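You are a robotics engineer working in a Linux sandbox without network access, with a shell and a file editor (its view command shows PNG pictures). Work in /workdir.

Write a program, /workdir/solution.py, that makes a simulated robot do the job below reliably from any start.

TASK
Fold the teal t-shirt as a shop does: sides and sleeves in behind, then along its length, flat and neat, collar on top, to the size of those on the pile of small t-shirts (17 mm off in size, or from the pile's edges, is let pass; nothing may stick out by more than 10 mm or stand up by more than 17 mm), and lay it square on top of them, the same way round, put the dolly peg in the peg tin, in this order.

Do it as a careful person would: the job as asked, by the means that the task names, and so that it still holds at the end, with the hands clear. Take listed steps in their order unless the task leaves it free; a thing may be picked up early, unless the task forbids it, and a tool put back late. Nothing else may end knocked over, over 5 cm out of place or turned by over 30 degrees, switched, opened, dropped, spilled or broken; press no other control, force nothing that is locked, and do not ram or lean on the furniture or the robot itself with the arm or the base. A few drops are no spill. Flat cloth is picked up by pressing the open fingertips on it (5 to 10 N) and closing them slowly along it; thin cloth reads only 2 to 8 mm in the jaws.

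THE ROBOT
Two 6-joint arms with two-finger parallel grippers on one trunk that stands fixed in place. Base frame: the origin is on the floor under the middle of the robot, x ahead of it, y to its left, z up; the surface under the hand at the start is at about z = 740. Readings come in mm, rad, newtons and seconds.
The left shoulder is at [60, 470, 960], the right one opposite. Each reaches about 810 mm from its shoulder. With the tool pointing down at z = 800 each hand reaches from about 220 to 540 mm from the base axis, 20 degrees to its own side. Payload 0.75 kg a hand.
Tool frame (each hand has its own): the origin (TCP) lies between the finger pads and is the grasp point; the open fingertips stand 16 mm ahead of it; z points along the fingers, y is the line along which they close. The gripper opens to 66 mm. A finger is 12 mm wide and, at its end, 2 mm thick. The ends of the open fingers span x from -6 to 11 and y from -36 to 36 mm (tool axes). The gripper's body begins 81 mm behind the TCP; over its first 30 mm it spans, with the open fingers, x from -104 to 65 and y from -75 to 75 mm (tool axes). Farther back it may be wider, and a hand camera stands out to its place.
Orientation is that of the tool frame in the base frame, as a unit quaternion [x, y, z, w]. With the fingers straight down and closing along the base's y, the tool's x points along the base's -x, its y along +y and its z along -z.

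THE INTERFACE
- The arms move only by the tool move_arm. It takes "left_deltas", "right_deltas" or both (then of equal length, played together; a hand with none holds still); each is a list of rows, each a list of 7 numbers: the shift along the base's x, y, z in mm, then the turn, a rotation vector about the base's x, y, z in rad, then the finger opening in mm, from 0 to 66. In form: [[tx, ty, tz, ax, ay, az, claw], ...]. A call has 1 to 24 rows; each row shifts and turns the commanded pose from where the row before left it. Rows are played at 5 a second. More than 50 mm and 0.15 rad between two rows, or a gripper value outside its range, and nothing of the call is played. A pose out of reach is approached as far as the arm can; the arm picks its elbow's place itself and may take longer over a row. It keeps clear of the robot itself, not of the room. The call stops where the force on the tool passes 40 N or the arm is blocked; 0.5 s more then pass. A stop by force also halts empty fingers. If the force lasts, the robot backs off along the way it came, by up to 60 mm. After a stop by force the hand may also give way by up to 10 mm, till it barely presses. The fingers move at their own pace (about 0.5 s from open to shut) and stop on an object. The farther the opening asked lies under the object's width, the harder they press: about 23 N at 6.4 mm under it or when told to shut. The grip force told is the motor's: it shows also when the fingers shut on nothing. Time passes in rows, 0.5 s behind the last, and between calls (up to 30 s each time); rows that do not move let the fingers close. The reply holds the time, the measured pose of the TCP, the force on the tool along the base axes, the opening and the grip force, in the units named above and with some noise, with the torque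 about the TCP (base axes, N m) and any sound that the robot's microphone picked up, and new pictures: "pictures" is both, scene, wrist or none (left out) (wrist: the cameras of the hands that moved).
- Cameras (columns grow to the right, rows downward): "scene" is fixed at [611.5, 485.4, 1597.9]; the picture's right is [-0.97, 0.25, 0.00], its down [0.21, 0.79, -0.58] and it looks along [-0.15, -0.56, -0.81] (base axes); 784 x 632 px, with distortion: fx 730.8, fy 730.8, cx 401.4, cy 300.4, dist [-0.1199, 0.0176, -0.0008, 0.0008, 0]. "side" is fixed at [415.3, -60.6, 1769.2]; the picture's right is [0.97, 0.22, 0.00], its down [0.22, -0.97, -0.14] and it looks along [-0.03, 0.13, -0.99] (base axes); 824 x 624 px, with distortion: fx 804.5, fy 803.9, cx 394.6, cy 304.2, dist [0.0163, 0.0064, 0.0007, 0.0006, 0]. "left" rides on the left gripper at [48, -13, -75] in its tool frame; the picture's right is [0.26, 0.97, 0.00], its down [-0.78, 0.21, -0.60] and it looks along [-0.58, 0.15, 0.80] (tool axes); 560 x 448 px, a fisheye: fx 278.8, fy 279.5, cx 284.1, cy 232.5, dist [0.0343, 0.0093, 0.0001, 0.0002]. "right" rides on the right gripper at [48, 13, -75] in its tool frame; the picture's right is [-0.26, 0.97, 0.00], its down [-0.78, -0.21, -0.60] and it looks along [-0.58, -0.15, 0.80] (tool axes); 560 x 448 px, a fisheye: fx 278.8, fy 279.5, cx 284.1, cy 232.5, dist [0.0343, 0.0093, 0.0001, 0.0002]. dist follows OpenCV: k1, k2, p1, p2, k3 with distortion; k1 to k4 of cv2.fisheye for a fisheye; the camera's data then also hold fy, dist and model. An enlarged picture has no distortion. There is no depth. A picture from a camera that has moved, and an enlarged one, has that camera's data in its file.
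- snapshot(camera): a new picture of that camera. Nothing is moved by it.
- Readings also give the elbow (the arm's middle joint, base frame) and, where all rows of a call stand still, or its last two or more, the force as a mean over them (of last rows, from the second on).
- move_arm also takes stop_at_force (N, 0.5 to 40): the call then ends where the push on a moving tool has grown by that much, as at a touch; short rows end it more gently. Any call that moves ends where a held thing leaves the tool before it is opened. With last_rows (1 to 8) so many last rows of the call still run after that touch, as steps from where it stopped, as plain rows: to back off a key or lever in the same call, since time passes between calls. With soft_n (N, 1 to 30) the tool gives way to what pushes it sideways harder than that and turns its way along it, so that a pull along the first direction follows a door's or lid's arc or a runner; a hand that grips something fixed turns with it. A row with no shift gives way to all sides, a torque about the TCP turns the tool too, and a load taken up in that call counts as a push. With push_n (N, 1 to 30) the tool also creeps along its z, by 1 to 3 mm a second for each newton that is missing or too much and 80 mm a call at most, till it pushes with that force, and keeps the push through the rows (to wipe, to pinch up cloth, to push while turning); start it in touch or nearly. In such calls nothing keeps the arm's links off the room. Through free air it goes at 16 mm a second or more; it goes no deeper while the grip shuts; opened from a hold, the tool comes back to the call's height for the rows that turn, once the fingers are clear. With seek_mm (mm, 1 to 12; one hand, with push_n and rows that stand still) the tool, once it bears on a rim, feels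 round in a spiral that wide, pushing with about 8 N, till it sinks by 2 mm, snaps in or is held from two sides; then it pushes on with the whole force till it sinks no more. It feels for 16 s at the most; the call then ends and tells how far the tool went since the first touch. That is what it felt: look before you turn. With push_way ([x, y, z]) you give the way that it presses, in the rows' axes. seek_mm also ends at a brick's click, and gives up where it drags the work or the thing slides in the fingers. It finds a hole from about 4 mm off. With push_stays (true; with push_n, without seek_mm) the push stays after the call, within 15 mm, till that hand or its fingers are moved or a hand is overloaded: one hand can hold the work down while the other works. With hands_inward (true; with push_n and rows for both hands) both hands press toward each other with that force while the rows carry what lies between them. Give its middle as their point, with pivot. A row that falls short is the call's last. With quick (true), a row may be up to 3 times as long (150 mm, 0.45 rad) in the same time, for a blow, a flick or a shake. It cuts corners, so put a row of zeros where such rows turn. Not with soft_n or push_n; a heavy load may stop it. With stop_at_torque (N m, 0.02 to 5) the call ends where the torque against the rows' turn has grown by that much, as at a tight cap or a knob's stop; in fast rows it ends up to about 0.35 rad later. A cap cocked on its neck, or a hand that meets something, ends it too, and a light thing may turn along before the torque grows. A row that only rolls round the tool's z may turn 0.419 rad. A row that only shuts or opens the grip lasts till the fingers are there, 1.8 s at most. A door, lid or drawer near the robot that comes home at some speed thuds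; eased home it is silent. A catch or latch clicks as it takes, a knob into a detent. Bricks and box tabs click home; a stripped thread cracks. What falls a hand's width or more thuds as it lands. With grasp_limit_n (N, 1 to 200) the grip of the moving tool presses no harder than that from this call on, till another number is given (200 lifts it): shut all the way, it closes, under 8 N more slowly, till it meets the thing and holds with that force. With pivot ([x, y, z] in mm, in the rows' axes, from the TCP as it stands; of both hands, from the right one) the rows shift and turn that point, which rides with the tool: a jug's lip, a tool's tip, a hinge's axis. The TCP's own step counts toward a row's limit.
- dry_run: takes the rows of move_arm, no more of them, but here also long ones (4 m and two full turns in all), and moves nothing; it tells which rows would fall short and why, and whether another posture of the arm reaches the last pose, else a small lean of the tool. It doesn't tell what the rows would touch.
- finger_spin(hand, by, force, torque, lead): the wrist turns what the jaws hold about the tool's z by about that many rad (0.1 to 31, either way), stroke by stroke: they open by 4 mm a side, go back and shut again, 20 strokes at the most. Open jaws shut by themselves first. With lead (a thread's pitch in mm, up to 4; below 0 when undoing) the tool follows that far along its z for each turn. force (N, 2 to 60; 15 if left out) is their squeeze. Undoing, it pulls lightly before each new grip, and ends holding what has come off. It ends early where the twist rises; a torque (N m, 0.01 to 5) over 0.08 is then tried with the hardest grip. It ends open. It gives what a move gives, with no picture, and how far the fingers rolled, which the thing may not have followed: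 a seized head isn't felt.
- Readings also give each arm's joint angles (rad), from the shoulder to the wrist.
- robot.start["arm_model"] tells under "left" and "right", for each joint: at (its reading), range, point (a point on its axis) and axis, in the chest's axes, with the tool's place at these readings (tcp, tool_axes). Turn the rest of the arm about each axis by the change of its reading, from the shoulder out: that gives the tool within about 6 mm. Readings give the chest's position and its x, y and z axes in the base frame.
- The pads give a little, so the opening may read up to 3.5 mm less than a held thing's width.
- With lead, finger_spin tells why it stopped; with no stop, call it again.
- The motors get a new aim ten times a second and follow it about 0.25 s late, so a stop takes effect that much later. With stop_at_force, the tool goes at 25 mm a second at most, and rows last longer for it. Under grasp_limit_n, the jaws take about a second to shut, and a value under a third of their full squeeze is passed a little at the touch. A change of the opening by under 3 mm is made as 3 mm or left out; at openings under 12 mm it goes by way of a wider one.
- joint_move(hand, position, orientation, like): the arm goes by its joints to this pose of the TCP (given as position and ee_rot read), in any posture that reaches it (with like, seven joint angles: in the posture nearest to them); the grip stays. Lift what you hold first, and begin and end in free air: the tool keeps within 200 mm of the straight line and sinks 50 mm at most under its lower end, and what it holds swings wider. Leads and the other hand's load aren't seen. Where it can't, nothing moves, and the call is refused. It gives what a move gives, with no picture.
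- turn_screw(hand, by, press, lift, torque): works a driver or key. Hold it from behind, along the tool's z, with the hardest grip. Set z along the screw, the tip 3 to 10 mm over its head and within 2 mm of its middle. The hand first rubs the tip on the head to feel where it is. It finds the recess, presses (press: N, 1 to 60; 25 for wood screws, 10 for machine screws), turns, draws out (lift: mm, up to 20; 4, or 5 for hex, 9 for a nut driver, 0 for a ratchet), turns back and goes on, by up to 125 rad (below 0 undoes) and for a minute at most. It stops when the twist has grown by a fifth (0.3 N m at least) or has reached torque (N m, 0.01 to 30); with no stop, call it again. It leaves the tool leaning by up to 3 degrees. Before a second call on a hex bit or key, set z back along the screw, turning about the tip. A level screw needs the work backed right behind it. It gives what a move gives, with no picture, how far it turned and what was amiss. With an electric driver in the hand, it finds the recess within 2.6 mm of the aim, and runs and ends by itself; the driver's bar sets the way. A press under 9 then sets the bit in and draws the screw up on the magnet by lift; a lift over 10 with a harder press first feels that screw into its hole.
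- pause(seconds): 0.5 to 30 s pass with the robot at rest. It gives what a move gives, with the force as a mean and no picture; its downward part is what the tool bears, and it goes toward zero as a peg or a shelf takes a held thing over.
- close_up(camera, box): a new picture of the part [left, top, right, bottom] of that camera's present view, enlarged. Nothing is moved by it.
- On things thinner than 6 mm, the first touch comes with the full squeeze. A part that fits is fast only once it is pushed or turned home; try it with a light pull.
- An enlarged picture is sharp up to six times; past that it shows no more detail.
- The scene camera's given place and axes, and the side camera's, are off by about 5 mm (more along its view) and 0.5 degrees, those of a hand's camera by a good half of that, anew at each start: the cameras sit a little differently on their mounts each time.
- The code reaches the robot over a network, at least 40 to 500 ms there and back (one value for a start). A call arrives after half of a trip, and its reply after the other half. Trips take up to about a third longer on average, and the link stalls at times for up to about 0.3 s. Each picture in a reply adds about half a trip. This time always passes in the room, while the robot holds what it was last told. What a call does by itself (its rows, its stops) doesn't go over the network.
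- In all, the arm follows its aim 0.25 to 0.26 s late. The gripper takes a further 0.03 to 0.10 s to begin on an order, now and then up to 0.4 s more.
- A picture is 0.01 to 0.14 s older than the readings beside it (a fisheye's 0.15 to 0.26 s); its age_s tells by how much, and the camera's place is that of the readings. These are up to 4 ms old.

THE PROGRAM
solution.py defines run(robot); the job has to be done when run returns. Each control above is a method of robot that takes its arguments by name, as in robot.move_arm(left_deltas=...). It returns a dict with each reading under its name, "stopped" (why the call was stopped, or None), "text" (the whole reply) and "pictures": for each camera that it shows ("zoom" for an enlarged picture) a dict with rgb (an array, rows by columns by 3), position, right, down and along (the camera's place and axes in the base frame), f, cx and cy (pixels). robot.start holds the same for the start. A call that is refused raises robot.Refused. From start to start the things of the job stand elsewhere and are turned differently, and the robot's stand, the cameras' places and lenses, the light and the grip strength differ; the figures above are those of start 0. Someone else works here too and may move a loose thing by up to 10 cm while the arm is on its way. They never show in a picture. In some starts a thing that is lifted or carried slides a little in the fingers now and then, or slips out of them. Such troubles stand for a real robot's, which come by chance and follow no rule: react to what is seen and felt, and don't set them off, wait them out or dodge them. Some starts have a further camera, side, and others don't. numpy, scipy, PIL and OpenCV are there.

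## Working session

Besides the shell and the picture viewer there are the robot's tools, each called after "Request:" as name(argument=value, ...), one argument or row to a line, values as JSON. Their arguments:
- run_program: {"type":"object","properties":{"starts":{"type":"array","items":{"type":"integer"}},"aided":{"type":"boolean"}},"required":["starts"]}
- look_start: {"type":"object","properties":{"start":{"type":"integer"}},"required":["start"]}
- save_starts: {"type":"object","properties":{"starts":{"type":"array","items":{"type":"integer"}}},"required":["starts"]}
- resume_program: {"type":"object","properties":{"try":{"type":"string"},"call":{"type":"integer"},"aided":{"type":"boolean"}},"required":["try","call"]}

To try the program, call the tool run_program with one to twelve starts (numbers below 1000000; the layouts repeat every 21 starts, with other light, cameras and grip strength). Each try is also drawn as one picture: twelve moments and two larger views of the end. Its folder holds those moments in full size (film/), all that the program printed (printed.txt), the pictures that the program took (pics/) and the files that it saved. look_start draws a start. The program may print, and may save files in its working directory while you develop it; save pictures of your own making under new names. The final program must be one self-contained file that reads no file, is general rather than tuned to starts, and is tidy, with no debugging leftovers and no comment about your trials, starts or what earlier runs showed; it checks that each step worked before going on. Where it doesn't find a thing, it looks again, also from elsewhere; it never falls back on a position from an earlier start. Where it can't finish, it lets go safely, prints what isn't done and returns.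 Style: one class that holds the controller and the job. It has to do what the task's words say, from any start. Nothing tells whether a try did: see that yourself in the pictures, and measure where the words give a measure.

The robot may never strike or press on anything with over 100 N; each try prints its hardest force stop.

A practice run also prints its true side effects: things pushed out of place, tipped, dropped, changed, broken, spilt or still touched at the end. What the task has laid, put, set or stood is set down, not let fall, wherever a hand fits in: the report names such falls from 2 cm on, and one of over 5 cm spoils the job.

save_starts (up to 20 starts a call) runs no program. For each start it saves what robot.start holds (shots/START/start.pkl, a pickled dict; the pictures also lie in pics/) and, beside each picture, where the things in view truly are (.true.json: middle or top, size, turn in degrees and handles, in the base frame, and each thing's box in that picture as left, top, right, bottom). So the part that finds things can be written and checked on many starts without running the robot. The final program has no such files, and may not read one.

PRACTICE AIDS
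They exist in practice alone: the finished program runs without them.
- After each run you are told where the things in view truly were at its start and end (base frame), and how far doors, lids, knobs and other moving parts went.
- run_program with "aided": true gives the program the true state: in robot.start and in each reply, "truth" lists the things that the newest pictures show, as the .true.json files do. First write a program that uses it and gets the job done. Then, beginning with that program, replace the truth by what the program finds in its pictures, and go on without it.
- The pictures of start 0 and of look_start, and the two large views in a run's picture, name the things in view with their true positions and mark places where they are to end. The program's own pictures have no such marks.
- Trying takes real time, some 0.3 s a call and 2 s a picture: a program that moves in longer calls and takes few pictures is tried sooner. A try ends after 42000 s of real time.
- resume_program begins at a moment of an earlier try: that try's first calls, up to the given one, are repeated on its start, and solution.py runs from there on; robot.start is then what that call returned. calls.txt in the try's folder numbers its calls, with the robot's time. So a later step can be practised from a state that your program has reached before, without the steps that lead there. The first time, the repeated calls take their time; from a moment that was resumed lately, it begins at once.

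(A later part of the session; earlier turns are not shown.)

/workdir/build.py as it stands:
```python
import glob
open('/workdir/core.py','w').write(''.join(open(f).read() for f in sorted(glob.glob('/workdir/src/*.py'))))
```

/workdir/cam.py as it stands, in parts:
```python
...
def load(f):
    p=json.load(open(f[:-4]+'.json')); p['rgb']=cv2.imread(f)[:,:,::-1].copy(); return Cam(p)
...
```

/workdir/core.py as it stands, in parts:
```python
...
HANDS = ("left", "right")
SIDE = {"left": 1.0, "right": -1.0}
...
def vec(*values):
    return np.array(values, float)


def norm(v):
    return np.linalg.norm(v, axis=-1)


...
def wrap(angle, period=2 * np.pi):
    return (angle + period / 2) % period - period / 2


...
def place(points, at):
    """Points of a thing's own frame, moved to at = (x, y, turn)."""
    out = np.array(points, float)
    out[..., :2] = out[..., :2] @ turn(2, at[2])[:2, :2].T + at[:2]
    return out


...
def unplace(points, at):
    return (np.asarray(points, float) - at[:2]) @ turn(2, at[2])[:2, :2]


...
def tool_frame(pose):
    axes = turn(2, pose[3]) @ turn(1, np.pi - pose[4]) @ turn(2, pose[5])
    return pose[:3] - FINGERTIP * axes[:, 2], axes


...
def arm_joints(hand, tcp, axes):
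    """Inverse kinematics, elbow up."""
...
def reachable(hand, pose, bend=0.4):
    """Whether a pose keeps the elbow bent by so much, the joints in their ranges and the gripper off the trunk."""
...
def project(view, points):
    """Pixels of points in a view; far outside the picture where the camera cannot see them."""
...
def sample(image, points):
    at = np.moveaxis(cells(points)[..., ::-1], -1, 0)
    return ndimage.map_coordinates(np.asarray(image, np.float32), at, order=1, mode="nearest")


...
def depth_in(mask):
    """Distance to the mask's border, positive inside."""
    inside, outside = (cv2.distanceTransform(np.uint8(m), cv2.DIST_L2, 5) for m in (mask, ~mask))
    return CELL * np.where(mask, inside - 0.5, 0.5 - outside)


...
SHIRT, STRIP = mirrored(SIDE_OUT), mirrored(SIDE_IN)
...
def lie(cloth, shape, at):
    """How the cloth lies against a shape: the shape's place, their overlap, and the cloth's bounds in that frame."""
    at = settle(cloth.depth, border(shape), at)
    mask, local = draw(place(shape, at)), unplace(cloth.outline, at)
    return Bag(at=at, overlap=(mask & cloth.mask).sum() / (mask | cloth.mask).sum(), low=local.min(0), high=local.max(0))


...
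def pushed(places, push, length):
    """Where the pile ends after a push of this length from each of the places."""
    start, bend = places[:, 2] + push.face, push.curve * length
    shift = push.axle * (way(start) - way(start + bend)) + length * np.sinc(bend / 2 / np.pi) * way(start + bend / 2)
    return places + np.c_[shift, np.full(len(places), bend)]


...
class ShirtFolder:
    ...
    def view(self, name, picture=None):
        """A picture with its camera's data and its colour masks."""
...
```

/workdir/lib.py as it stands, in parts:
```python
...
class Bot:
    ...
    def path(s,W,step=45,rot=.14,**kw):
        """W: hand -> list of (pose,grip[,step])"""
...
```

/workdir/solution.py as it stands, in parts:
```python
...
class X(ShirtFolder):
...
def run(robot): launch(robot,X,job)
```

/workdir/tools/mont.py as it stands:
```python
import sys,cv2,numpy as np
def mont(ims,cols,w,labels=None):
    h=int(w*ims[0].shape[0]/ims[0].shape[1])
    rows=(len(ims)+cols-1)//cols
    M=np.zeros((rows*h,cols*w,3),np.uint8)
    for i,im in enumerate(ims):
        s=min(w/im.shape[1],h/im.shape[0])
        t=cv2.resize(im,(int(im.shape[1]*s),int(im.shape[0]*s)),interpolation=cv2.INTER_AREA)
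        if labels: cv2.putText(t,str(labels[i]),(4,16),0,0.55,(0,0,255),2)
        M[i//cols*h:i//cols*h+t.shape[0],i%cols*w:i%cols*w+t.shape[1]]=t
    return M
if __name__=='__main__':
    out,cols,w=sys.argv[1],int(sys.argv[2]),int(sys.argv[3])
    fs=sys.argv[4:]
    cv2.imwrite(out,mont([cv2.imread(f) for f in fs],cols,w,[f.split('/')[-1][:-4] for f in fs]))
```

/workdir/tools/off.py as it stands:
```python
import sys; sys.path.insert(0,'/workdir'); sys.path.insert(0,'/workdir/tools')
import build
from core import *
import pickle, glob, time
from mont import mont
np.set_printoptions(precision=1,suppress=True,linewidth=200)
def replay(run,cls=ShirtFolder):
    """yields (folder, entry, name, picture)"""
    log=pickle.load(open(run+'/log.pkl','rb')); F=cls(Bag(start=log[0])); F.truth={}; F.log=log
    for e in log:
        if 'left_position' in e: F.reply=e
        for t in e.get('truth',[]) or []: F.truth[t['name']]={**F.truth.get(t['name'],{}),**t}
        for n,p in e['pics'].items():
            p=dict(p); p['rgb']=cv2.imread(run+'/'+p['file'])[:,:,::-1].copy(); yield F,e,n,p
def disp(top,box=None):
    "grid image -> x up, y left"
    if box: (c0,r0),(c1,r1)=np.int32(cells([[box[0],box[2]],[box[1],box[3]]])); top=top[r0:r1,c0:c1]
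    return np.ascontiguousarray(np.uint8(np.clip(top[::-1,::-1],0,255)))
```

```bash
cd /workdir && cat > /tmp/w.py <<'EOF'
import sys; sys.path.insert(0,'/workdir/tools')
from off import *
def prof(c,at,xs=(25,110,200,290,370)):
    out=[]
    for x in xs:
        ys=np.arange(-260,260,1.); m=sample(c.mask,place(np.c_[np.full(len(ys),x),ys],at))>.5
        out.append((int(ys[m].max()),int(ys[m].min())) if m.any() else None)
    return out
for r in sys.argv[1:]:
    M=[pickle.load(open(f,'rb')) for f in sorted(glob.glob(r+'/m[0-9]*.pkl'))]
    i=next((i for i,c in enumerate(M) if c.tag=='fold'),None)
    if i is None: continue
    c=M[i-1]; at=lie(Bag(**{**vars(c),'depth':depth_in(c.mask)}),SHIRT,c.bench).at; print(r)
    for c in M[i-1:i+2]: print('   ',prof(c,at))
EOF
python /tmp/w.py runs/015_start{22,24,25,26,29,32}; sed -n '/^FIT spread \[278.4/,/^FIT fold \[437.8  66/p' runs/015_start22/out.txt | grep -v "look_from" | cut -c1-170
```

```text
runs/015_start22
    [(151, -152), (156, -158), (159, -156), (230, -217), (156, -173)]
    [(72, -141), (83, -144), (91, -140), (95, -201), (94, -137)]
    [(54, -91), (65, -88), (73, -88), (77, -83), (78, -75)]
runs/015_start24
    [(147, -153), (160, -157), (161, -158), (219, -216), (90, -149)]
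    [(79, -141), (89, -143), (96, -144), (95, -212), (96, -145)]
    [(75, -74), (79, -82), (86, -89), (83, -86), (82, -80)]
runs/015_start25
    [(147, -157), (155, -153), (159, -157), (223, -227), (110, -99)]
    [(85, -143), (95, -145), (95, -149), (97, -223), (92, -88)]
    [(73, -77), (81, -83), (85, -89), (89, -87), (86, -78)]
runs/015_start26
    [(-3, -158), (155, -155), (161, -158), (228, -228), (142, -116)]
    [(67, -146), (83, -146), (91, -150), (91, -222), (90, -89)]
    [(69, -40), (85, -63), (85, -77), (83, -83), (80, -70)]
runs/015_start29
    [(90, -158), (156, -158), (160, -160), (227, -226), (133, -121)]
    [(59, -144), (78, -146), (86, -152), (88, -224), (85, -103)]
    [(55, -76), (68, -84), (76, -84), (78, -84), (75, -75)]
runs/015_start32
    [(156, -148), (154, -154), (155, -163), (235, -221), (129, -110)]
    [(74, -140), (81, -144), (87, -153), (85, -211), (84, -94)]
    [(64, -77), (71, -84), (73, -88), (75, -85), (74, -84)]
FIT spread [278.4  -1.7] -4 0.940 [  -1.5 -216.8] [419.6 243.8]
#143 pinch/travel t=270.6 real=3 l:[604. 207. 790.] t0.2 e=[-1.  1. -2.] Fz=2 g=36.0 r:[306. 134. 785.] t0.5 e=[-1. -2. -3.] Fz=3 g=36.0
#146 fold_over/pinch t=272.6 real=9 l:[615. 212. 751.] t0.2 e=[ 3. -0.  7.] Fz=6 g=36.0 r:[305. 138. 745.] t0.5 e=[1. 2. 6.] Fz=8 g=36.0
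#147 fold_over/pinch t=273.4 real=14 l:[615. 212. 750.] t0.2 e=[ 4. -0. 12.] Fz=12 g=36.0
#148 fold_over/pinch t=274.5 real=18 l:[615. 210. 750.] t0.2 e=[ 4. -2. 12.] Fz=12 g=2.8 r:[305. 139. 745.] t0.5 e=[1. 3. 6.] Fz=7 g=3.5
#149 fold_over/lead t=279.4 real=77 l:[582. -39. 765.] t0.8 e=[-0. -0.  3.] Fz=4 g=2.4 r:[298.  27. 760.] t0.5 e=[ 1. -0.  2.] Fz=-5 g=3.5
#150 fold_over/release t=285.8 real=72 l:[581. -38. 815.] t0.8 e=[-0. -0.  3.] Fz=-5 g=25.5 r:[299.  11. 807.] t0.5 e=[ 4. -1. -0.] Fz=-6 g=26.6
==  fold n=155 area=100408 hid=0.00 duck=0 [[262.0, -133.0, 742.0], [287.0, 9.0, 769.0], [580.0, -39.0, 780.0], [572.0, -197.0, 741.0]] [684.0, -13.0, 742.0] 0.68 780.0
FIT fold [265.   -8.7] -1 0.909 [  -0.5 -208.4] [427.7  89.2]
#156 pinch/travel t=296.3 real=3 l:[ 277. -134.  793.] t0.4 e=[-2.  0.  1.] Fz=3 g=35.7 r:[ 591. -201.  787.] t0.2 e=[ 0. -2. -2.] Fz=3 g=36.0
#159 fold_over/pinch t=298.2 real=9 l:[ 282. -142.  753.] t0.4 e=[ 0. -4.  9.] Fz=8 g=35.7 r:[ 589. -205.  742.] t0.2 e=[-0. -1.  1.] Fz=5 g=36.0
#160 fold_over/pinch t=299.0 real=14 r:[ 589. -205.  742.] t0.2 e=[-0. -1.  7.] Fz=10 g=36.0
#161 fold_over/pinch t=300.0 real=23 l:[ 284. -143.  753.] t0.4 e=[ 2. -5.  9.] Fz=5 g=2.4 r:[ 590. -204.  742.] t0.2 e=[ 1. -0.  7.] Fz=10 g=3.1
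#162 fold_over/lead t=303.3 real=60 l:[291. -74. 760.] t0.5 e=[ 2. -0.  0.] Fz=2 g=2.4 r:[589. -26. 762.] t0.7 e=[-2. -2. -2.] Fz=3 g=3.1
#163 fold_over/release t=305.3 real=32 l:[291. -47. 813.] t0.5 e=[0. 1. 3.] Fz=-6 g=25.5 r:[589.  -8. 816.] t0.7 e=[-1.  0.  2.] Fz=-4 g=26.2
==  fold n=168 area=64856 hid=0.00 duck=0 [[262.0, -55.0, 750.0], [282.0, 8.0, 763.0], [589.0, -88.0, 758.0], [576.0, -35.0, 753.0]] [681.0, -26.0, 742.0] 0.45 781.0
FIT fold [260. -18.] -1 0.838 [ -2.6 -81.5] [427.2  79.9]
#169 pinch/travel t=316.3 real=3 l:[ 461.  215. 1160.] t0.6 e=[184. 186. 360.] Fz=-11 g=65.5 r:[ 367. -149. 1022.] t0.2 e=[ 99. -72. 228.] Fz=5 g=36.0
#170 pinch/travel t=321.5 real=3 l:[ 461.  215. 1160.] t0.6 e=[184. 186. 360.] Fz=-11 g=65.5 r:[271. -81. 875.] t0.2 e=[ 2. -4. 81.] Fz=4 g=36.0
#171 pinch/travel t=326.5 real=3 l:[ 365.  117. 1005.] t0.6 e=[ 87.  88. 205.] Fz=5 g=35.7 r:[267. -78. 867.] t0.2 e=[-2. -1. 74.] Fz=3 g=36.0
#172 pinch/travel t=331.3 real=3 l:[277.  31. 801.] t0.6 e=[-1.  2.  1.] Fz=3 g=35.7 r:[266. -76. 793.] t0.2 e=[-2.  1. -0.] Fz=4 g=36.0
#175 fold_over/pinch t=333.5 real=16 l:[272.  24. 756.] t0.6 e=[ 2. -4. 12.] Fz=17 g=43.0 r:[267. -75. 743.] t0.2 e=[-1.  2.  6.] Fz=12 g=43.8
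#176 fold_over/pinch t=334.7 real=27 l:[274.  21. 757.] t0.6 e=[ 5. -8. 13.] Fz=14 g=3.8 r:[268. -74. 744.] t0.2 e=[-1.  3.  6.] Fz=10 g=3.5
#177 fold_over/lead t=339.6 real=96 l:[480.  13. 906.] t0.9 e=[-152.   -0.  134.] Fz=1 g=3.8 r:[466. -88. 868.] t0.9 e=[-185.  -14.  102.] Fz=3 g=3.1
#178 fold_over/lead t=344.0 real=85 l:[633.  12. 772.] t0.9 e=[ 1. -2.  0.] Fz=7 g=3.8 r:[647. -74. 763.] t0.9 e=[-3.  0. -3.] Fz=2 g=3.1
#179 fold_over/release t=350.4 real=105 l:[632.  11. 822.] t0.9 e=[-0. -3.  0.] Fz=-7 g=25.5 r:[657. -74. 816.] t0.9 e=[-0.  1.  0.] Fz=-6 g=26.2
==  fold n=184 area=33392 hid=0.00 duck=0 [[677.0, -83.0, 770.0], [625.0, -34.0, 764.0], [586.0, -88.0, 752.0], [572.0, -35.0, 753.0]] [679.0, -27.0, 742.0] 0.25 787.0
FIT fold [581.7 -27.3] -4 0.901 [-104.7  -87.1] [103.9  86.1]
#185 pinch/travel t=359.9 real=2 l:[481. 124. 999.] t0.8 e=[-19.  74. 195.] Fz=4 g=35.7 r:[ 479. -149. 1000.] t-0.1 e=[-15. -55. 203.] Fz=-6 g=36.0
#186 pinch/travel t=362.9 real=2 l:[498.  50. 803.] t0.8 e=[-2. -0. -1.] Fz=4 g=35.7 r:[494. -96. 796.] t-0.1 e=[-1. -1. -1.] Fz=3 g=36.0
#189 slide/pinch t=365.0 real=19 l:[508.  48. 762.] t0.8 e=[ 6. -6. 18.] Fz=16 g=41.3 r:[ 485. -111.  744.] t-0.1 e=[1. 0. 7.] Fz=12 g=41.6
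#190 slide/pinch t=366.0 real=28 l:[507.  44. 762.] t0.8 e=[  6. -10.  18.] Fz=13 g=3.5 r:[ 487. -110.  744.] t-0.1 e=[2. 1. 6.] Fz=11 g=3.5
#191 slide/lead t=368.8 real=64 l:[365. 140. 766.] t0.9 e=[ 2. -2.  6.] Fz=-5 g=3.5 r:[351.  -0. 754.] t-0.1 e=[0. 1. 1.] Fz=-2 g=3.1
#192 slide/release t=370.4 real=25 l:[363. 141. 812.] t0.9 e=[-0. -1.  2.] Fz=-6 g=26.2 r:[327.   1. 805.] t-0.1 e=[2. 2. 2.] Fz=-4 g=26.2
==  fold n=198 area=35460 hid=0.00 duck=0 [[524.0, -6.0, 775.0], [486.0, 60.0, 762.0], [443.0, 6.0, 751.0], [433.0, 59.0, 753.0]] [541.0, 62.0, 742.0] 0.26 783.0
FIT fold [437.8  66.7] -6 0.929 [-110.   -94.6] [108.1  88.4]
```

```bash
cd /workdir && cat > /tmp/pf.py <<'EOF'
import sys,re; sys.path.insert(0,'/workdir/tools')
from off import *
rows=[]
for f in glob.glob('runs/015_*/out.txt'):
    L=[l for l in open(f) if l.startswith(('PILE','PUSH')) or '!!' in l]
    for a,p,b in zip(L,L[1:],L[2:]):
        if a.startswith('PILE') and p.startswith('PUSH') and b.startswith('PILE'):
            tr=lambda l:(lambda t:vec(*t[0][0],np.radians(t[0][1])))(eval(l[l.index('[('):]))
            est=vec(*map(float,re.findall(r'-?\d+\.?\d*',a)[:3])); A,B=tr(a),tr(b)
            if abs(wrap(np.radians(est[2])-A[2]))>.15 or norm(est[:2]-A[:2])>18: continue
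            w=p.split(); face=float(w[2])*np.pi/2; axle=int(w[3]); bend=np.radians(int(w[4])); l=float(w[5])
            if l<60: continue
            P=Bag(face=face,axle=axle,curve=bend/l); E=pushed(A[None],P,l)[0]; s=np.sign(bend) or 1
            loc=lambda X:np.r_[unplace(X[:2],A+vec(0,0,face))*vec(1,s),s*np.degrees(wrap(X[2]-A[2]))]
            rows.append((abs(face)>0,axle,round(abs(l/(bend+1e-9))) if bend else 0,l,loc(E).round(),loc(B).round(),f.split('start')[1][:2]))
for r in sorted(rows,key=lambda r:r[:4]): print(*r)
EOF
python /tmp/pf.py
```

```text
False 30 130 120.0 [116.  28.  53.] [98. 42. 42.] 21
False 30 130 200.0 [159.  96.  88.] [143.  96.  90.] 30
False 30 130 200.0 [159.  96.  88.] [144.  95.  88.] 33
False 30 130 260.0 [160. 157. 115.] [134. 144. 120.] 29
False 30 130 280.0 [156. 176. 123.] [118. 152. 116.] 23
False 65 159 200.0 [196.  48.  72.] [140.  60.  74.] 25
False 65 160 220.0 [209.  65.  79.] [201.  64.  81.] 26
False 65 160 220.0 [209.  65.  79.] [195.  67.  85.] 28
False 65 160 240.0 [220.  84.  86.] [151.  82.  91.] 22
False 65 160 240.0 [220.  84.  86.] [209.  82.  85.] 24
False 65 160 280.0 [234. 124. 100.] [189. 136. 108.] 32
False 65 164 60.0 [ 63. -12.  21.] [52.  4. 15.] 33
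False 65 239 100.0 [103.  -6.  24.] [86. 20. 24.] 30
False 65 241 80.0 [82. -8. 19.] [88.  4. 25.] 32
False 65 241 240.0 [232.  55.  57.] [238.  38.  52.] 22
True 30 130 200.0 [159.  96.  88.] [150. 110.  90.] 30
True 30 132 60.0 [61.  0. 26.] [45.  5. 23.] 21
True 30 132 60.0 [61.  0. 26.] [58. -8. 22.] 38
True 65 0 60.0 [60.  0.  0.] [46. -4.  0.] 32
True 65 159 100.0 [106.  -8.  36.] [90.  5. 35.] 26
True 65 160 120.0 [127.  -1.  43.] [121.  11.  49.] 21
True 65 160 140.0 [146.   8.  50.] [126.  23.  55.] 23
True 65 160 140.0 [146.   8.  50.] [143.  18.  55.] 32
True 65 160 220.0 [209.  65.  79.] [196.  67.  84.] 38
True 65 161 160.0 [164.  19.  57.] [120.  37.  66.] 25
True 65 161 160.0 [164.  19.  57.] [134.  21.  65.] 28
True 65 161 160.0 [164.  19.  57.] [136.  34.  61.] 33
True 65 161 160.0 [164.  19.  57.] [134.  42.  62.] 24
True 65 161 180.0 [181.  32.  64.] [139.  49.  71.] 22
True 65 238 220.0 [216.  43.  53.] [187.  59.  62.] 26
True 65 238 220.0 [216.  43.  53.] [203.  43.  51.] 29
True 65 239 100.0 [103.  -6.  24.] [87.  8. 25.] 23
True 65 239 100.0 [103.  -6.  24.] [89.  0. 23.] 33
True 65 239 100.0 [103.  -6.  24.] [87. -2. 22.] 38
True 65 430 60.0 [60. -5.  8.] [57.  5.  8.] 21
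True 65 458 80.0 [81. -4. 10.] [68.  1. 10.] 24
True 65 458 120.0 [121.  -1.  15.] [112.  -1.  14.] 28
True 65 458 120.0 [121.  -1.  15.] [112.  -0.  13.] 29
True 65 458 200.0 [200.  15.  25.] [179.  31.  25.] 22
```

```bash
cd /workdir && sed -n '165,172p' runs/015_start22/calls.txt | cut -c1-150; awk '{for(i=1;i<=NF;i++) if($i ~ /^real=/){split($i,a,"="); s+=a[2]}} /^==/{print $2,$3,s}' runs/015_start22/out.txt
cat > exp.py <<'EOF'
"""helpers for resumed experiments"""
from dev import *
def restore(F,run,n,bench):
    log=pickle.load(open('/workdir/runs/'+run+'/log.pkl','rb')); e=log[n]
    F.errors=e['errors']; F.arms={h:Bag(**vars(a)) for h,a in e['arms'].items()}
    F.reply=next(x for x in log[n::-1] if 'left_position' in x)
    F.spy.start={**log[0],'pictures':dict.fromkeys(log[0]['pics'])}; F.spy.n=n; F.bench=vec(bench,0,0)
    F.room=pickle.load(open('/workdir/layouts.pkl','rb'))[int(run.split('start')[1])%21].room
    return log
def zoom(F,tag,point,size=170,cam='scene'):
    v=F.view(cam); u=project(v,vec(*point)); r=size*v.focal[0]/norm(vec(*point)-v.position)
    box=[max(0,u[0]-r),max(0,u[1]-r),min(v.rgb.shape[1],u[0]+r),min(v.rgb.shape[0],u[1]+r)]
    p=F.spy.r.close_up(camera=cam,box=[int(b) for b in box])['pictures']['zoom']['rgb']; cv2.imwrite(f'z{F.spy.n:03d}_{tag}.jpg',p[:,:,::-1])
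EOF
cat > /tmp/k.py <<'EOF'
import sys; sys.path.insert(0,'/workdir/tools')
from off import *
def show(h,p):
    q=arm_joints(h,*tool_frame(p)); print(h[0],np.round(p,2).tolist(),np.round(q,2).tolist(),reachable(h,p))
for h in HANDS:
    s=SIDE[h]; print('hem fold')
    for sh,(x,z,t) in zip(np.linspace(0,1,5),((285,768,1.0),(340,870,1.35),(470,910,1.45),(610,870,1.3),(665,770,1.0))):
        show(h,vec(x,s*60,z,-s*(np.pi/2+.65*np.cos(np.pi*sh)),t,s*(np.pi/2-np.pi*sh)))
    print('flip')
    for sh,(x,y,z,t) in zip((0,.25,.5,.5,.75,1),((590,80,768,1.0),(540,80,880,1.35),(450,80,1020,1.5),(495,-165,1020,1.5),(390,-165,910,1.4),(305,-165,815,1.2))):
        show(h,vec(x,y+s*60,z,-s*(np.pi/2-.4*np.cos(np.pi*sh)),t,s*(-np.pi/2+np.pi*sh)))
EOF
python /tmp/k.py
```

```text
165 309.9 s snapshot
166 310.1 s snapshot
167 310.3 s snapshot
168 310.5 s snapshot
169 316.3 s move_arm
170 321.5 s move_arm
171 326.5 s move_arm
172 331.3 s move_arm
spread n=51 59
spread n=87 726
spread n=108 924
spread n=129 1176
spread n=142 1285
fold n=155 1488
fold n=168 1639
fold n=184 1993
fold n=198 2138
fold n=249 2222
onpile n=266 2461
hem fold
l [285.0, 60.0, 768.0, -2.22, 1.0, 1.57] [-0.67, -0.59, 1.55, -1.23, 1.1, -2.27] True
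l [340.0, 60.0, 870.0, -2.03, 1.35, 0.79] [-0.54, -0.66, 1.53, -1.48, 1.35, -3.07] False
l [470.0, 60.0, 910.0, -1.57, 1.45, 0.0] [-0.45, -0.66, 1.44, -1.81, 1.17, 2.37] True
l [610.0, 60.0, 870.0, -1.11, 1.3, -0.79] [-0.45, -0.5, 1.14, -1.96, 0.69, 1.47] False
l [665.0, 60.0, 770.0, -0.92, 1.0, -1.57] [-0.49, -0.23, 0.72, -1.26, 0.38, -0.09] False
flip
l [590.0, 140.0, 768.0, -1.17, 1.0, -1.57] [-0.34, -0.46, 1.24, -1.6, 0.67, 0.57] True
l [540.0, 140.0, 880.0, -1.29, 1.35, -0.79] [-0.29, -0.67, 1.51, -1.87, 1.02, 1.64] True
l [450.0, 140.0, 1020.0, -1.57, 1.5, 0.0] [-0.29, -0.99, 1.64, -1.69, 1.3, 2.22] True
l [495.0, -105.0, 1020.0, -1.57, 1.5, 0.0] [-0.69, -0.48, 0.7, -1.66, 0.88, 1.8] True
l [390.0, -105.0, 910.0, -1.85, 1.4, 0.79] [-0.76, -0.45, 0.96, -1.65, 1.07, 2.84] True
l [305.0, -105.0, 815.0, -1.97, 1.2, 1.57] [-0.88, -0.43, 1.14, -1.57, 0.97, -2.53] True
hem fold
r [285.0, -60.0, 768.0, 2.22, 1.0, -1.57] [0.67, -0.59, 1.55, 1.23, 1.1, 2.27] True
r [340.0, -60.0, 870.0, 2.03, 1.35, -0.79] [0.54, -0.66, 1.53, 1.48, 1.35, 3.07] False
r [470.0, -60.0, 910.0, 1.57, 1.45, -0.0] [0.45, -0.66, 1.44, 1.81, 1.17, -2.37] True
r [610.0, -60.0, 870.0, 1.11, 1.3, 0.79] [0.45, -0.5, 1.14, 1.96, 0.69, -1.47] False
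r [665.0, -60.0, 770.0, 0.92, 1.0, 1.57] [0.49, -0.23, 0.72, 1.26, 0.38, 0.09] False
flip
r [590.0, 20.0, 768.0, 1.17, 1.0, 1.57] [0.61, -0.23, 0.73, 1.28, 0.48, -0.0] False
r [540.0, 20.0, 880.0, 1.29, 1.35, 0.79] [0.6, -0.5, 1.13, 1.98, 0.74, -1.5] False
r [450.0, 20.0, 1020.0, 1.57, 1.5, -0.0] [0.61, -0.8, 1.3, 1.83, 1.0, -2.12] True
r [495.0, -225.0, 1020.0, 1.57, 1.5, -0.0] [0.07, -0.91, 1.5, 1.55, 1.47, -2.16] True
r [390.0, -225.0, 910.0, 1.85, 1.4, -0.79] [0.1, -0.82, 1.74, 1.33, 1.54, 3.0] False
r [305.0, -225.0, 815.0, 1.97, 1.2, -1.57] [0.18, -0.77, 1.97, 1.23, 1.3, 1.95] True
```

```bash
cd /workdir && ls -la . src tools && wc -l src/*.py dev.py exp.py solution.py && cat dev.py exp.py solution.py
```

```text
.:
total 139740
drwxr-xr-x 11 agent agent     4096 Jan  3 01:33 .
drwxr-xr-x 22 root  root      4096 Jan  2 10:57 ..
drwxr-xr-x  2 agent agent     4096 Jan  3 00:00 __pycache__
-rw-r--r--  1 agent agent  3562335 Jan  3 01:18 a.png
-rw-r--r--  1 agent agent  2663303 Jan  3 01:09 b.png
-rw-r--r--  1 agent agent      120 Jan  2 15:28 build.py
-rw-r--r--  1 agent agent     2997 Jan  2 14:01 cam.py
-rw-r--r--  1 agent agent    75175 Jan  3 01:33 core.py
-rw-r--r--  1 agent agent     3090 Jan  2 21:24 dev.py
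-rw-r--r--  1 agent agent      885 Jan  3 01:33 exp.py
-rw-r--r--  1 agent agent 64363520 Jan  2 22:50 layouts.pkl
-rw-r--r--  1 agent agent     8708 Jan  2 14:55 lib.py
drwxr-xr-x  2 agent agent     4096 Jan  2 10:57 pics
-rw-r--r--  1 agent agent 72318576 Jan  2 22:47 piles.pkl
drwxr-xr-x 91 agent agent     4096 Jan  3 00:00 runs
drwxr-xr-x 28 agent agent     4096 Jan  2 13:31 shots
-rw-r--r--  1 agent agent     1801 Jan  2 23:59 solution.py
drwxr-xr-x  2 agent agent     4096 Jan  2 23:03 src
drwxr-xr-x  2 agent agent     4096 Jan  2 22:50 src_old13
drwxr-xr-x  3 agent agent     4096 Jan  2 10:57 start0
-rw-r--r--  1 agent agent     1550 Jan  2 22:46 t12.py
-rw-r--r--  1 agent agent     1439 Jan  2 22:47 t13.py
-rw-r--r--  1 agent agent     1685 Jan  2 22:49 t14.py
-rw-r--r--  1 agent agent      604 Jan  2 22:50 t15.py
-rw-r--r--  1 agent agent      899 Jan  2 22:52 t16.py
-rw-r--r--  1 agent agent     2059 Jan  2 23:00 t17.py
drwxr-xr-x  2 agent agent     4096 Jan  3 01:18 tools
drwxr-xr-x  2 agent agent     4096 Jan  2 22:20 view

src:
total 96
drwxr-xr-x  2 agent agent  4096 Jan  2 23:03 .
drwxr-xr-x 11 agent agent  4096 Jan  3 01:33 ..
-rw-r--r--  1 agent agent  8374 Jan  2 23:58 a_geometry.py
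-rw-r--r--  1 agent agent 10861 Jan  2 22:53 b_vision.py
-rw-r--r--  1 agent agent  7512 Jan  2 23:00 b_wshirt.py
-rw-r--r--  1 agent agent 11380 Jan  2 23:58 c_control.py
-rw-r--r--  1 agent agent 13127 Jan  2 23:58 d_things.py
-rw-r--r--  1 agent agent 15098 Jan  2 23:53 e_cloth.py
-rw-r--r--  1 agent agent  8823 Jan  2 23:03 f_fold.py

tools:
total 120
drwxr-xr-x  2 agent agent 4096 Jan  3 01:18 .
drwxr-xr-x 11 agent agent 4096 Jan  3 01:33 ..
-rw-r--r--  1 agent agent 1933 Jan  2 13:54 cal1.py
-rw-r--r--  1 agent agent 2144 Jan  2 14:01 cal2.py
-rw-r--r--  1 agent agent 1941 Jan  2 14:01 cal3.py
-rw-r--r--  1 agent agent  638 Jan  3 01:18 crop.py
-rw-r--r--  1 agent agent 2465 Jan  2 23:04 dry.py
-rw-r--r--  1 agent agent 2467 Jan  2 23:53 dry2.py
-rw-r--r--  1 agent agent  435 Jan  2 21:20 ed.py
-rw-r--r--  1 agent agent 1278 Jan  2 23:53 fake.py
-rw-r--r--  1 agent agent  990 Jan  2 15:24 fmask.py
-rw-r--r--  1 agent agent  978 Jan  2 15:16 fric.py
-rw-r--r--  1 agent agent 1422 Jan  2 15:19 fric2.py
-rw-r--r--  1 agent agent 2229 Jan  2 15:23 fric3.py
-rw-r--r--  1 agent agent 1408 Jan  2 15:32 lookopt.py
-rw-r--r--  1 agent agent  891 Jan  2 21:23 maps.py
-rw-r--r--  1 agent agent  716 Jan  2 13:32 mont.py
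-rw-r--r--  1 agent agent  916 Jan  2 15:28 off.py
-rw-r--r--  1 agent agent  663 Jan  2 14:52 seq.py
-rw-r--r--  1 agent agent  858 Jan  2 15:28 t1.py
-rw-r--r--  1 agent agent 1737 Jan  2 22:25 t10.py
-rw-r--r--  1 agent agent 1777 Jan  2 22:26 t11.py
-rw-r--r--  1 agent agent 1355 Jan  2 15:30 t2.py
-rw-r--r--  1 agent agent  799 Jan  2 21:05 t3.py
-rw-r--r--  1 agent agent  383 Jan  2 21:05 t4.py
-rw-r--r--  1 agent agent  873 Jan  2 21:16 t5.py
-rw-r--r--  1 agent agent 1506 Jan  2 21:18 t6.py
-rw-r--r--  1 agent agent 1403 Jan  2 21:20 t7.py
-rw-r--r--  1 agent agent  688 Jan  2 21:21 t8.py
-rw-r--r--  1 agent agent 1196 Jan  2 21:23 t9.py
  208 src/a_geometry.py
  217 src/b_vision.py
  134 src/b_wshirt.py
  214 src/c_control.py
  247 src/d_things.py
  278 src/e_cloth.py
  174 src/f_fold.py
   46 dev.py
   13 exp.py
   28 solution.py
 1559 total
import sys,os,re,time,pickle,traceback; sys.path.insert(0,'/workdir')
from core import *
import core
np.set_printoptions(precision=1,suppress=True,linewidth=200)
def say(*a):
    with open('out.txt','a') as f: print(*a,file=f)
START=int(re.search(r"start(\d+)",os.getcwd()+'start0').group(1))
class Spy:
    def __init__(s,robot):
        s.r=robot; s.start=robot.start; s.Refused=robot.Refused; s.log=[]; s.n=0; s.truth={}; s.F=None; s.note(robot.start,'start',{},0)
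    def note(s,r,name,kw,dt):
        for t in r.get('truth',[]) or []: s.truth[t['name']]={**s.truth.get(t['name'],{}),**t}
        e={k:v for k,v in r.items() if k!='pictures'}; e['call']=(name,kw); e['n']=s.n; e['dt']=dt; e['pics']={}
        if s.F: e['errors']=s.F.errors; e['arms']={h:Bag(**vars(a)) for h,a in s.F.arms.items()}
        for c,p in r.get('pictures',{}).items():
            e['pics'][c]={k:v for k,v in p.items() if k!='rgb'}; e['pics'][c]['file']=f'p{s.n:03d}_{c}.jpg'
            cv2.imwrite(e['pics'][c]['file'],p['rgb'][:,:,::-1],[cv2.IMWRITE_JPEG_QUALITY,97,cv2.IMWRITE_JPEG_SAMPLING_FACTOR,cv2.IMWRITE_JPEG_SAMPLING_FACTOR_444])
        s.log.append(pickle.loads(pickle.dumps(e)))
    def save(s): pickle.dump(s.log,open('log.pkl','wb'))
    def __getattr__(s,name):
        def call(**kw):
            t=time.time(); r=getattr(s.r,name)(**kw); s.n+=1; s.note(r,name,kw,time.time()-t)
            if name=='move_arm':
                F=s.F; F.reply=r; who=[f.name for f in traceback.extract_stack() if 'core' in f.filename or 'solution' in f.filename][-3:-1]
                o=f"#{s.n} {'/'.join(who)} t={r['time_s']} real={time.time()-t:.0f}"
                for h in HANDS:
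                    if h+'_deltas' in kw: o+=f" {h[0]}:{F.tip(h).round()} t{F.arms[h].pose[4]:.1f} e={(F.tip(h)-F.arms[h].pose[:3]).round()} Fz={r[h+'_wrist_force'][2]:.0f} g={r[h+'_finger_gap']}"
                say(o)
                x=[l[:230] for l in r['text'].split('\n') if not l.startswith(('left_','right_','chest','time','left joints','right joints','stops so'))]
                if any(x): say('    !!',x)
            return r
        return call
def launch(robot,cls,job):
    spy=Spy(robot); F=cls(spy); spy.F=F; F.spy=spy
    try: job(F)
    except Exception: say(traceback.format_exc()); print(traceback.format_exc()[-300:])
    finally: spy.save()
def state(F): return {k:v for k,v in vars(F).items() if k not in('robot','spy','reply','cloth')}
def shirt(F,tag):
    t=F.spy.truth.get('teal t-shirt',{})
    say('== ',tag,f"n={F.spy.n} area={F.cloth.area:.0f} hid={F.cloth.hidden:.2f} duck={len(F.cloth.duck)}",t.get('own_corners'),t.get('neck'),t.get('lies_open'),t.get('top_z'))
    num=0;den=1e-12
    for v in F.cloth.views:
        w=from_above(v,v.free,TABLE+4)*sharpness(v)**2*(6 if v.name=='side' else 1); num=num+w[...,None]*from_above(v,v.rgb/F.white[v.name]*220,TABLE+4); den=den+w
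    c=Bag(**vars(F.cloth)); c.views=None; c.depth=None; c.top=np.uint8(np.clip(num/den[...,None],0,255)); c.tag=tag; c.truth=t; c.n=F.spy.n; c.bench=F.bench
    pickle.dump(c,open(f'm{F.spy.n:03d}.pkl','wb'))
"""helpers for resumed experiments"""
from dev import *
def restore(F,run,n,bench):
    log=pickle.load(open('/workdir/runs/'+run+'/log.pkl','rb')); e=log[n]
    F.errors=e['errors']; F.arms={h:Bag(**vars(a)) for h,a in e['arms'].items()}
    F.reply=next(x for x in log[n::-1] if 'left_position' in x)
    F.spy.start={**log[0],'pictures':dict.fromkeys(log[0]['pics'])}; F.spy.n=n; F.bench=vec(bench,0,0)
    F.room=pickle.load(open('/workdir/layouts.pkl','rb'))[int(run.split('start')[1])%21].room
    return log
def zoom(F,tag,point,size=170,cam='scene'):
    v=F.view(cam); u=project(v,vec(*point)); r=size*v.focal[0]/norm(vec(*point)-v.position)
    box=[max(0,u[0]-r),max(0,u[1]-r),min(v.rgb.shape[1],u[0]+r),min(v.rgb.shape[0],u[1]+r)]
    p=F.spy.r.close_up(camera=cam,box=[int(b) for b in box])['pictures']['zoom']['rgb']; cv2.imwrite(f'z{F.spy.n:03d}_{tag}.jpg',p[:,:,::-1])
import sys; sys.path.insert(0,'/workdir')
from dev import *
STARTS=[21,22,23,24,25,26,28,29,30,32,33,38]
v=STARTS.index(START) if START in STARTS else 0
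class X(ShirtFolder):
    DEPTH=14; OPENING=36; GATHER=.28; STROKE=(0,25)[v%2]; LOW=8; PARTING=26; LAY_STEP=45; TAUT=2; ARCH=.8; SPAN=208; TRIES=8
    EXTRA=0; SHORT=14; PUSH_STEP=25; BITE=(18,24)[v//2%2]; BEYOND=10; ON_PILE=16; LAST_STROKE=(0,20)[v//4%2]
    def peek(s): s.robot.snapshot(camera='scene')
    def note(s,tag,fit):
        if tag=='pile': say('PILE',fit[:2],round(np.degrees(wrap(fit[2]))),slabs(s)); return
        shirt(s,tag); say('FIT',tag,fit.at[:2],round(np.degrees(fit.at[2])),f'{fit.overlap:.3f}',fit.low,fit.high)
    def push(s,p,l): say('PUSH',p.hand,np.sign(p.face),p.axle,round(np.degrees(p.curve*l)),l,'expect',pushed(s.things['pile'][None],p,l)[0]*vec(1,1,57.3)); super().push(p,l)
    def lay(s,b,e,f,t): say('LAY',[x.point for x in b.values()],e,f,t); return super().lay(b,e,f,t)
def slabs(F): return [(t['centre'][:2],round(wrap(t['yaw']+90,360))) for n in('orange','grey','yellow') for t in [F.spy.truth.get(f'folded {n} t-shirt')] if t]
def job(F):
    F.survey(); F.choose_bench(); say('things',F.things,'bench',F.bench)
    for n in('tin','peg'): F.clear_away(n)
    try: fit=F.fold(F.spread())
    except Unfinished as e: fit=None; print(e)
    if fit is None: print('bad fold')
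    F.fetch_pile()
    if fit is not None:
        fit=F.checked(True,FOLDED,fit.at)
        if not F.put_on_pile(fit): F.put_down(); print('lost'); F.checked(True,FOLDED,fit.at); return
        pile=F.things['pile']; F.note('onpile',lie(F.look_on_pile(),FOLDED,pile))
        F.loaded=True; F.cloth=None
    F.put_pile_back(); F.put_tin_back(); F.put_peg_in_tin(); F.travel({}); print('done')
def run(robot): launch(robot,X,job)
```

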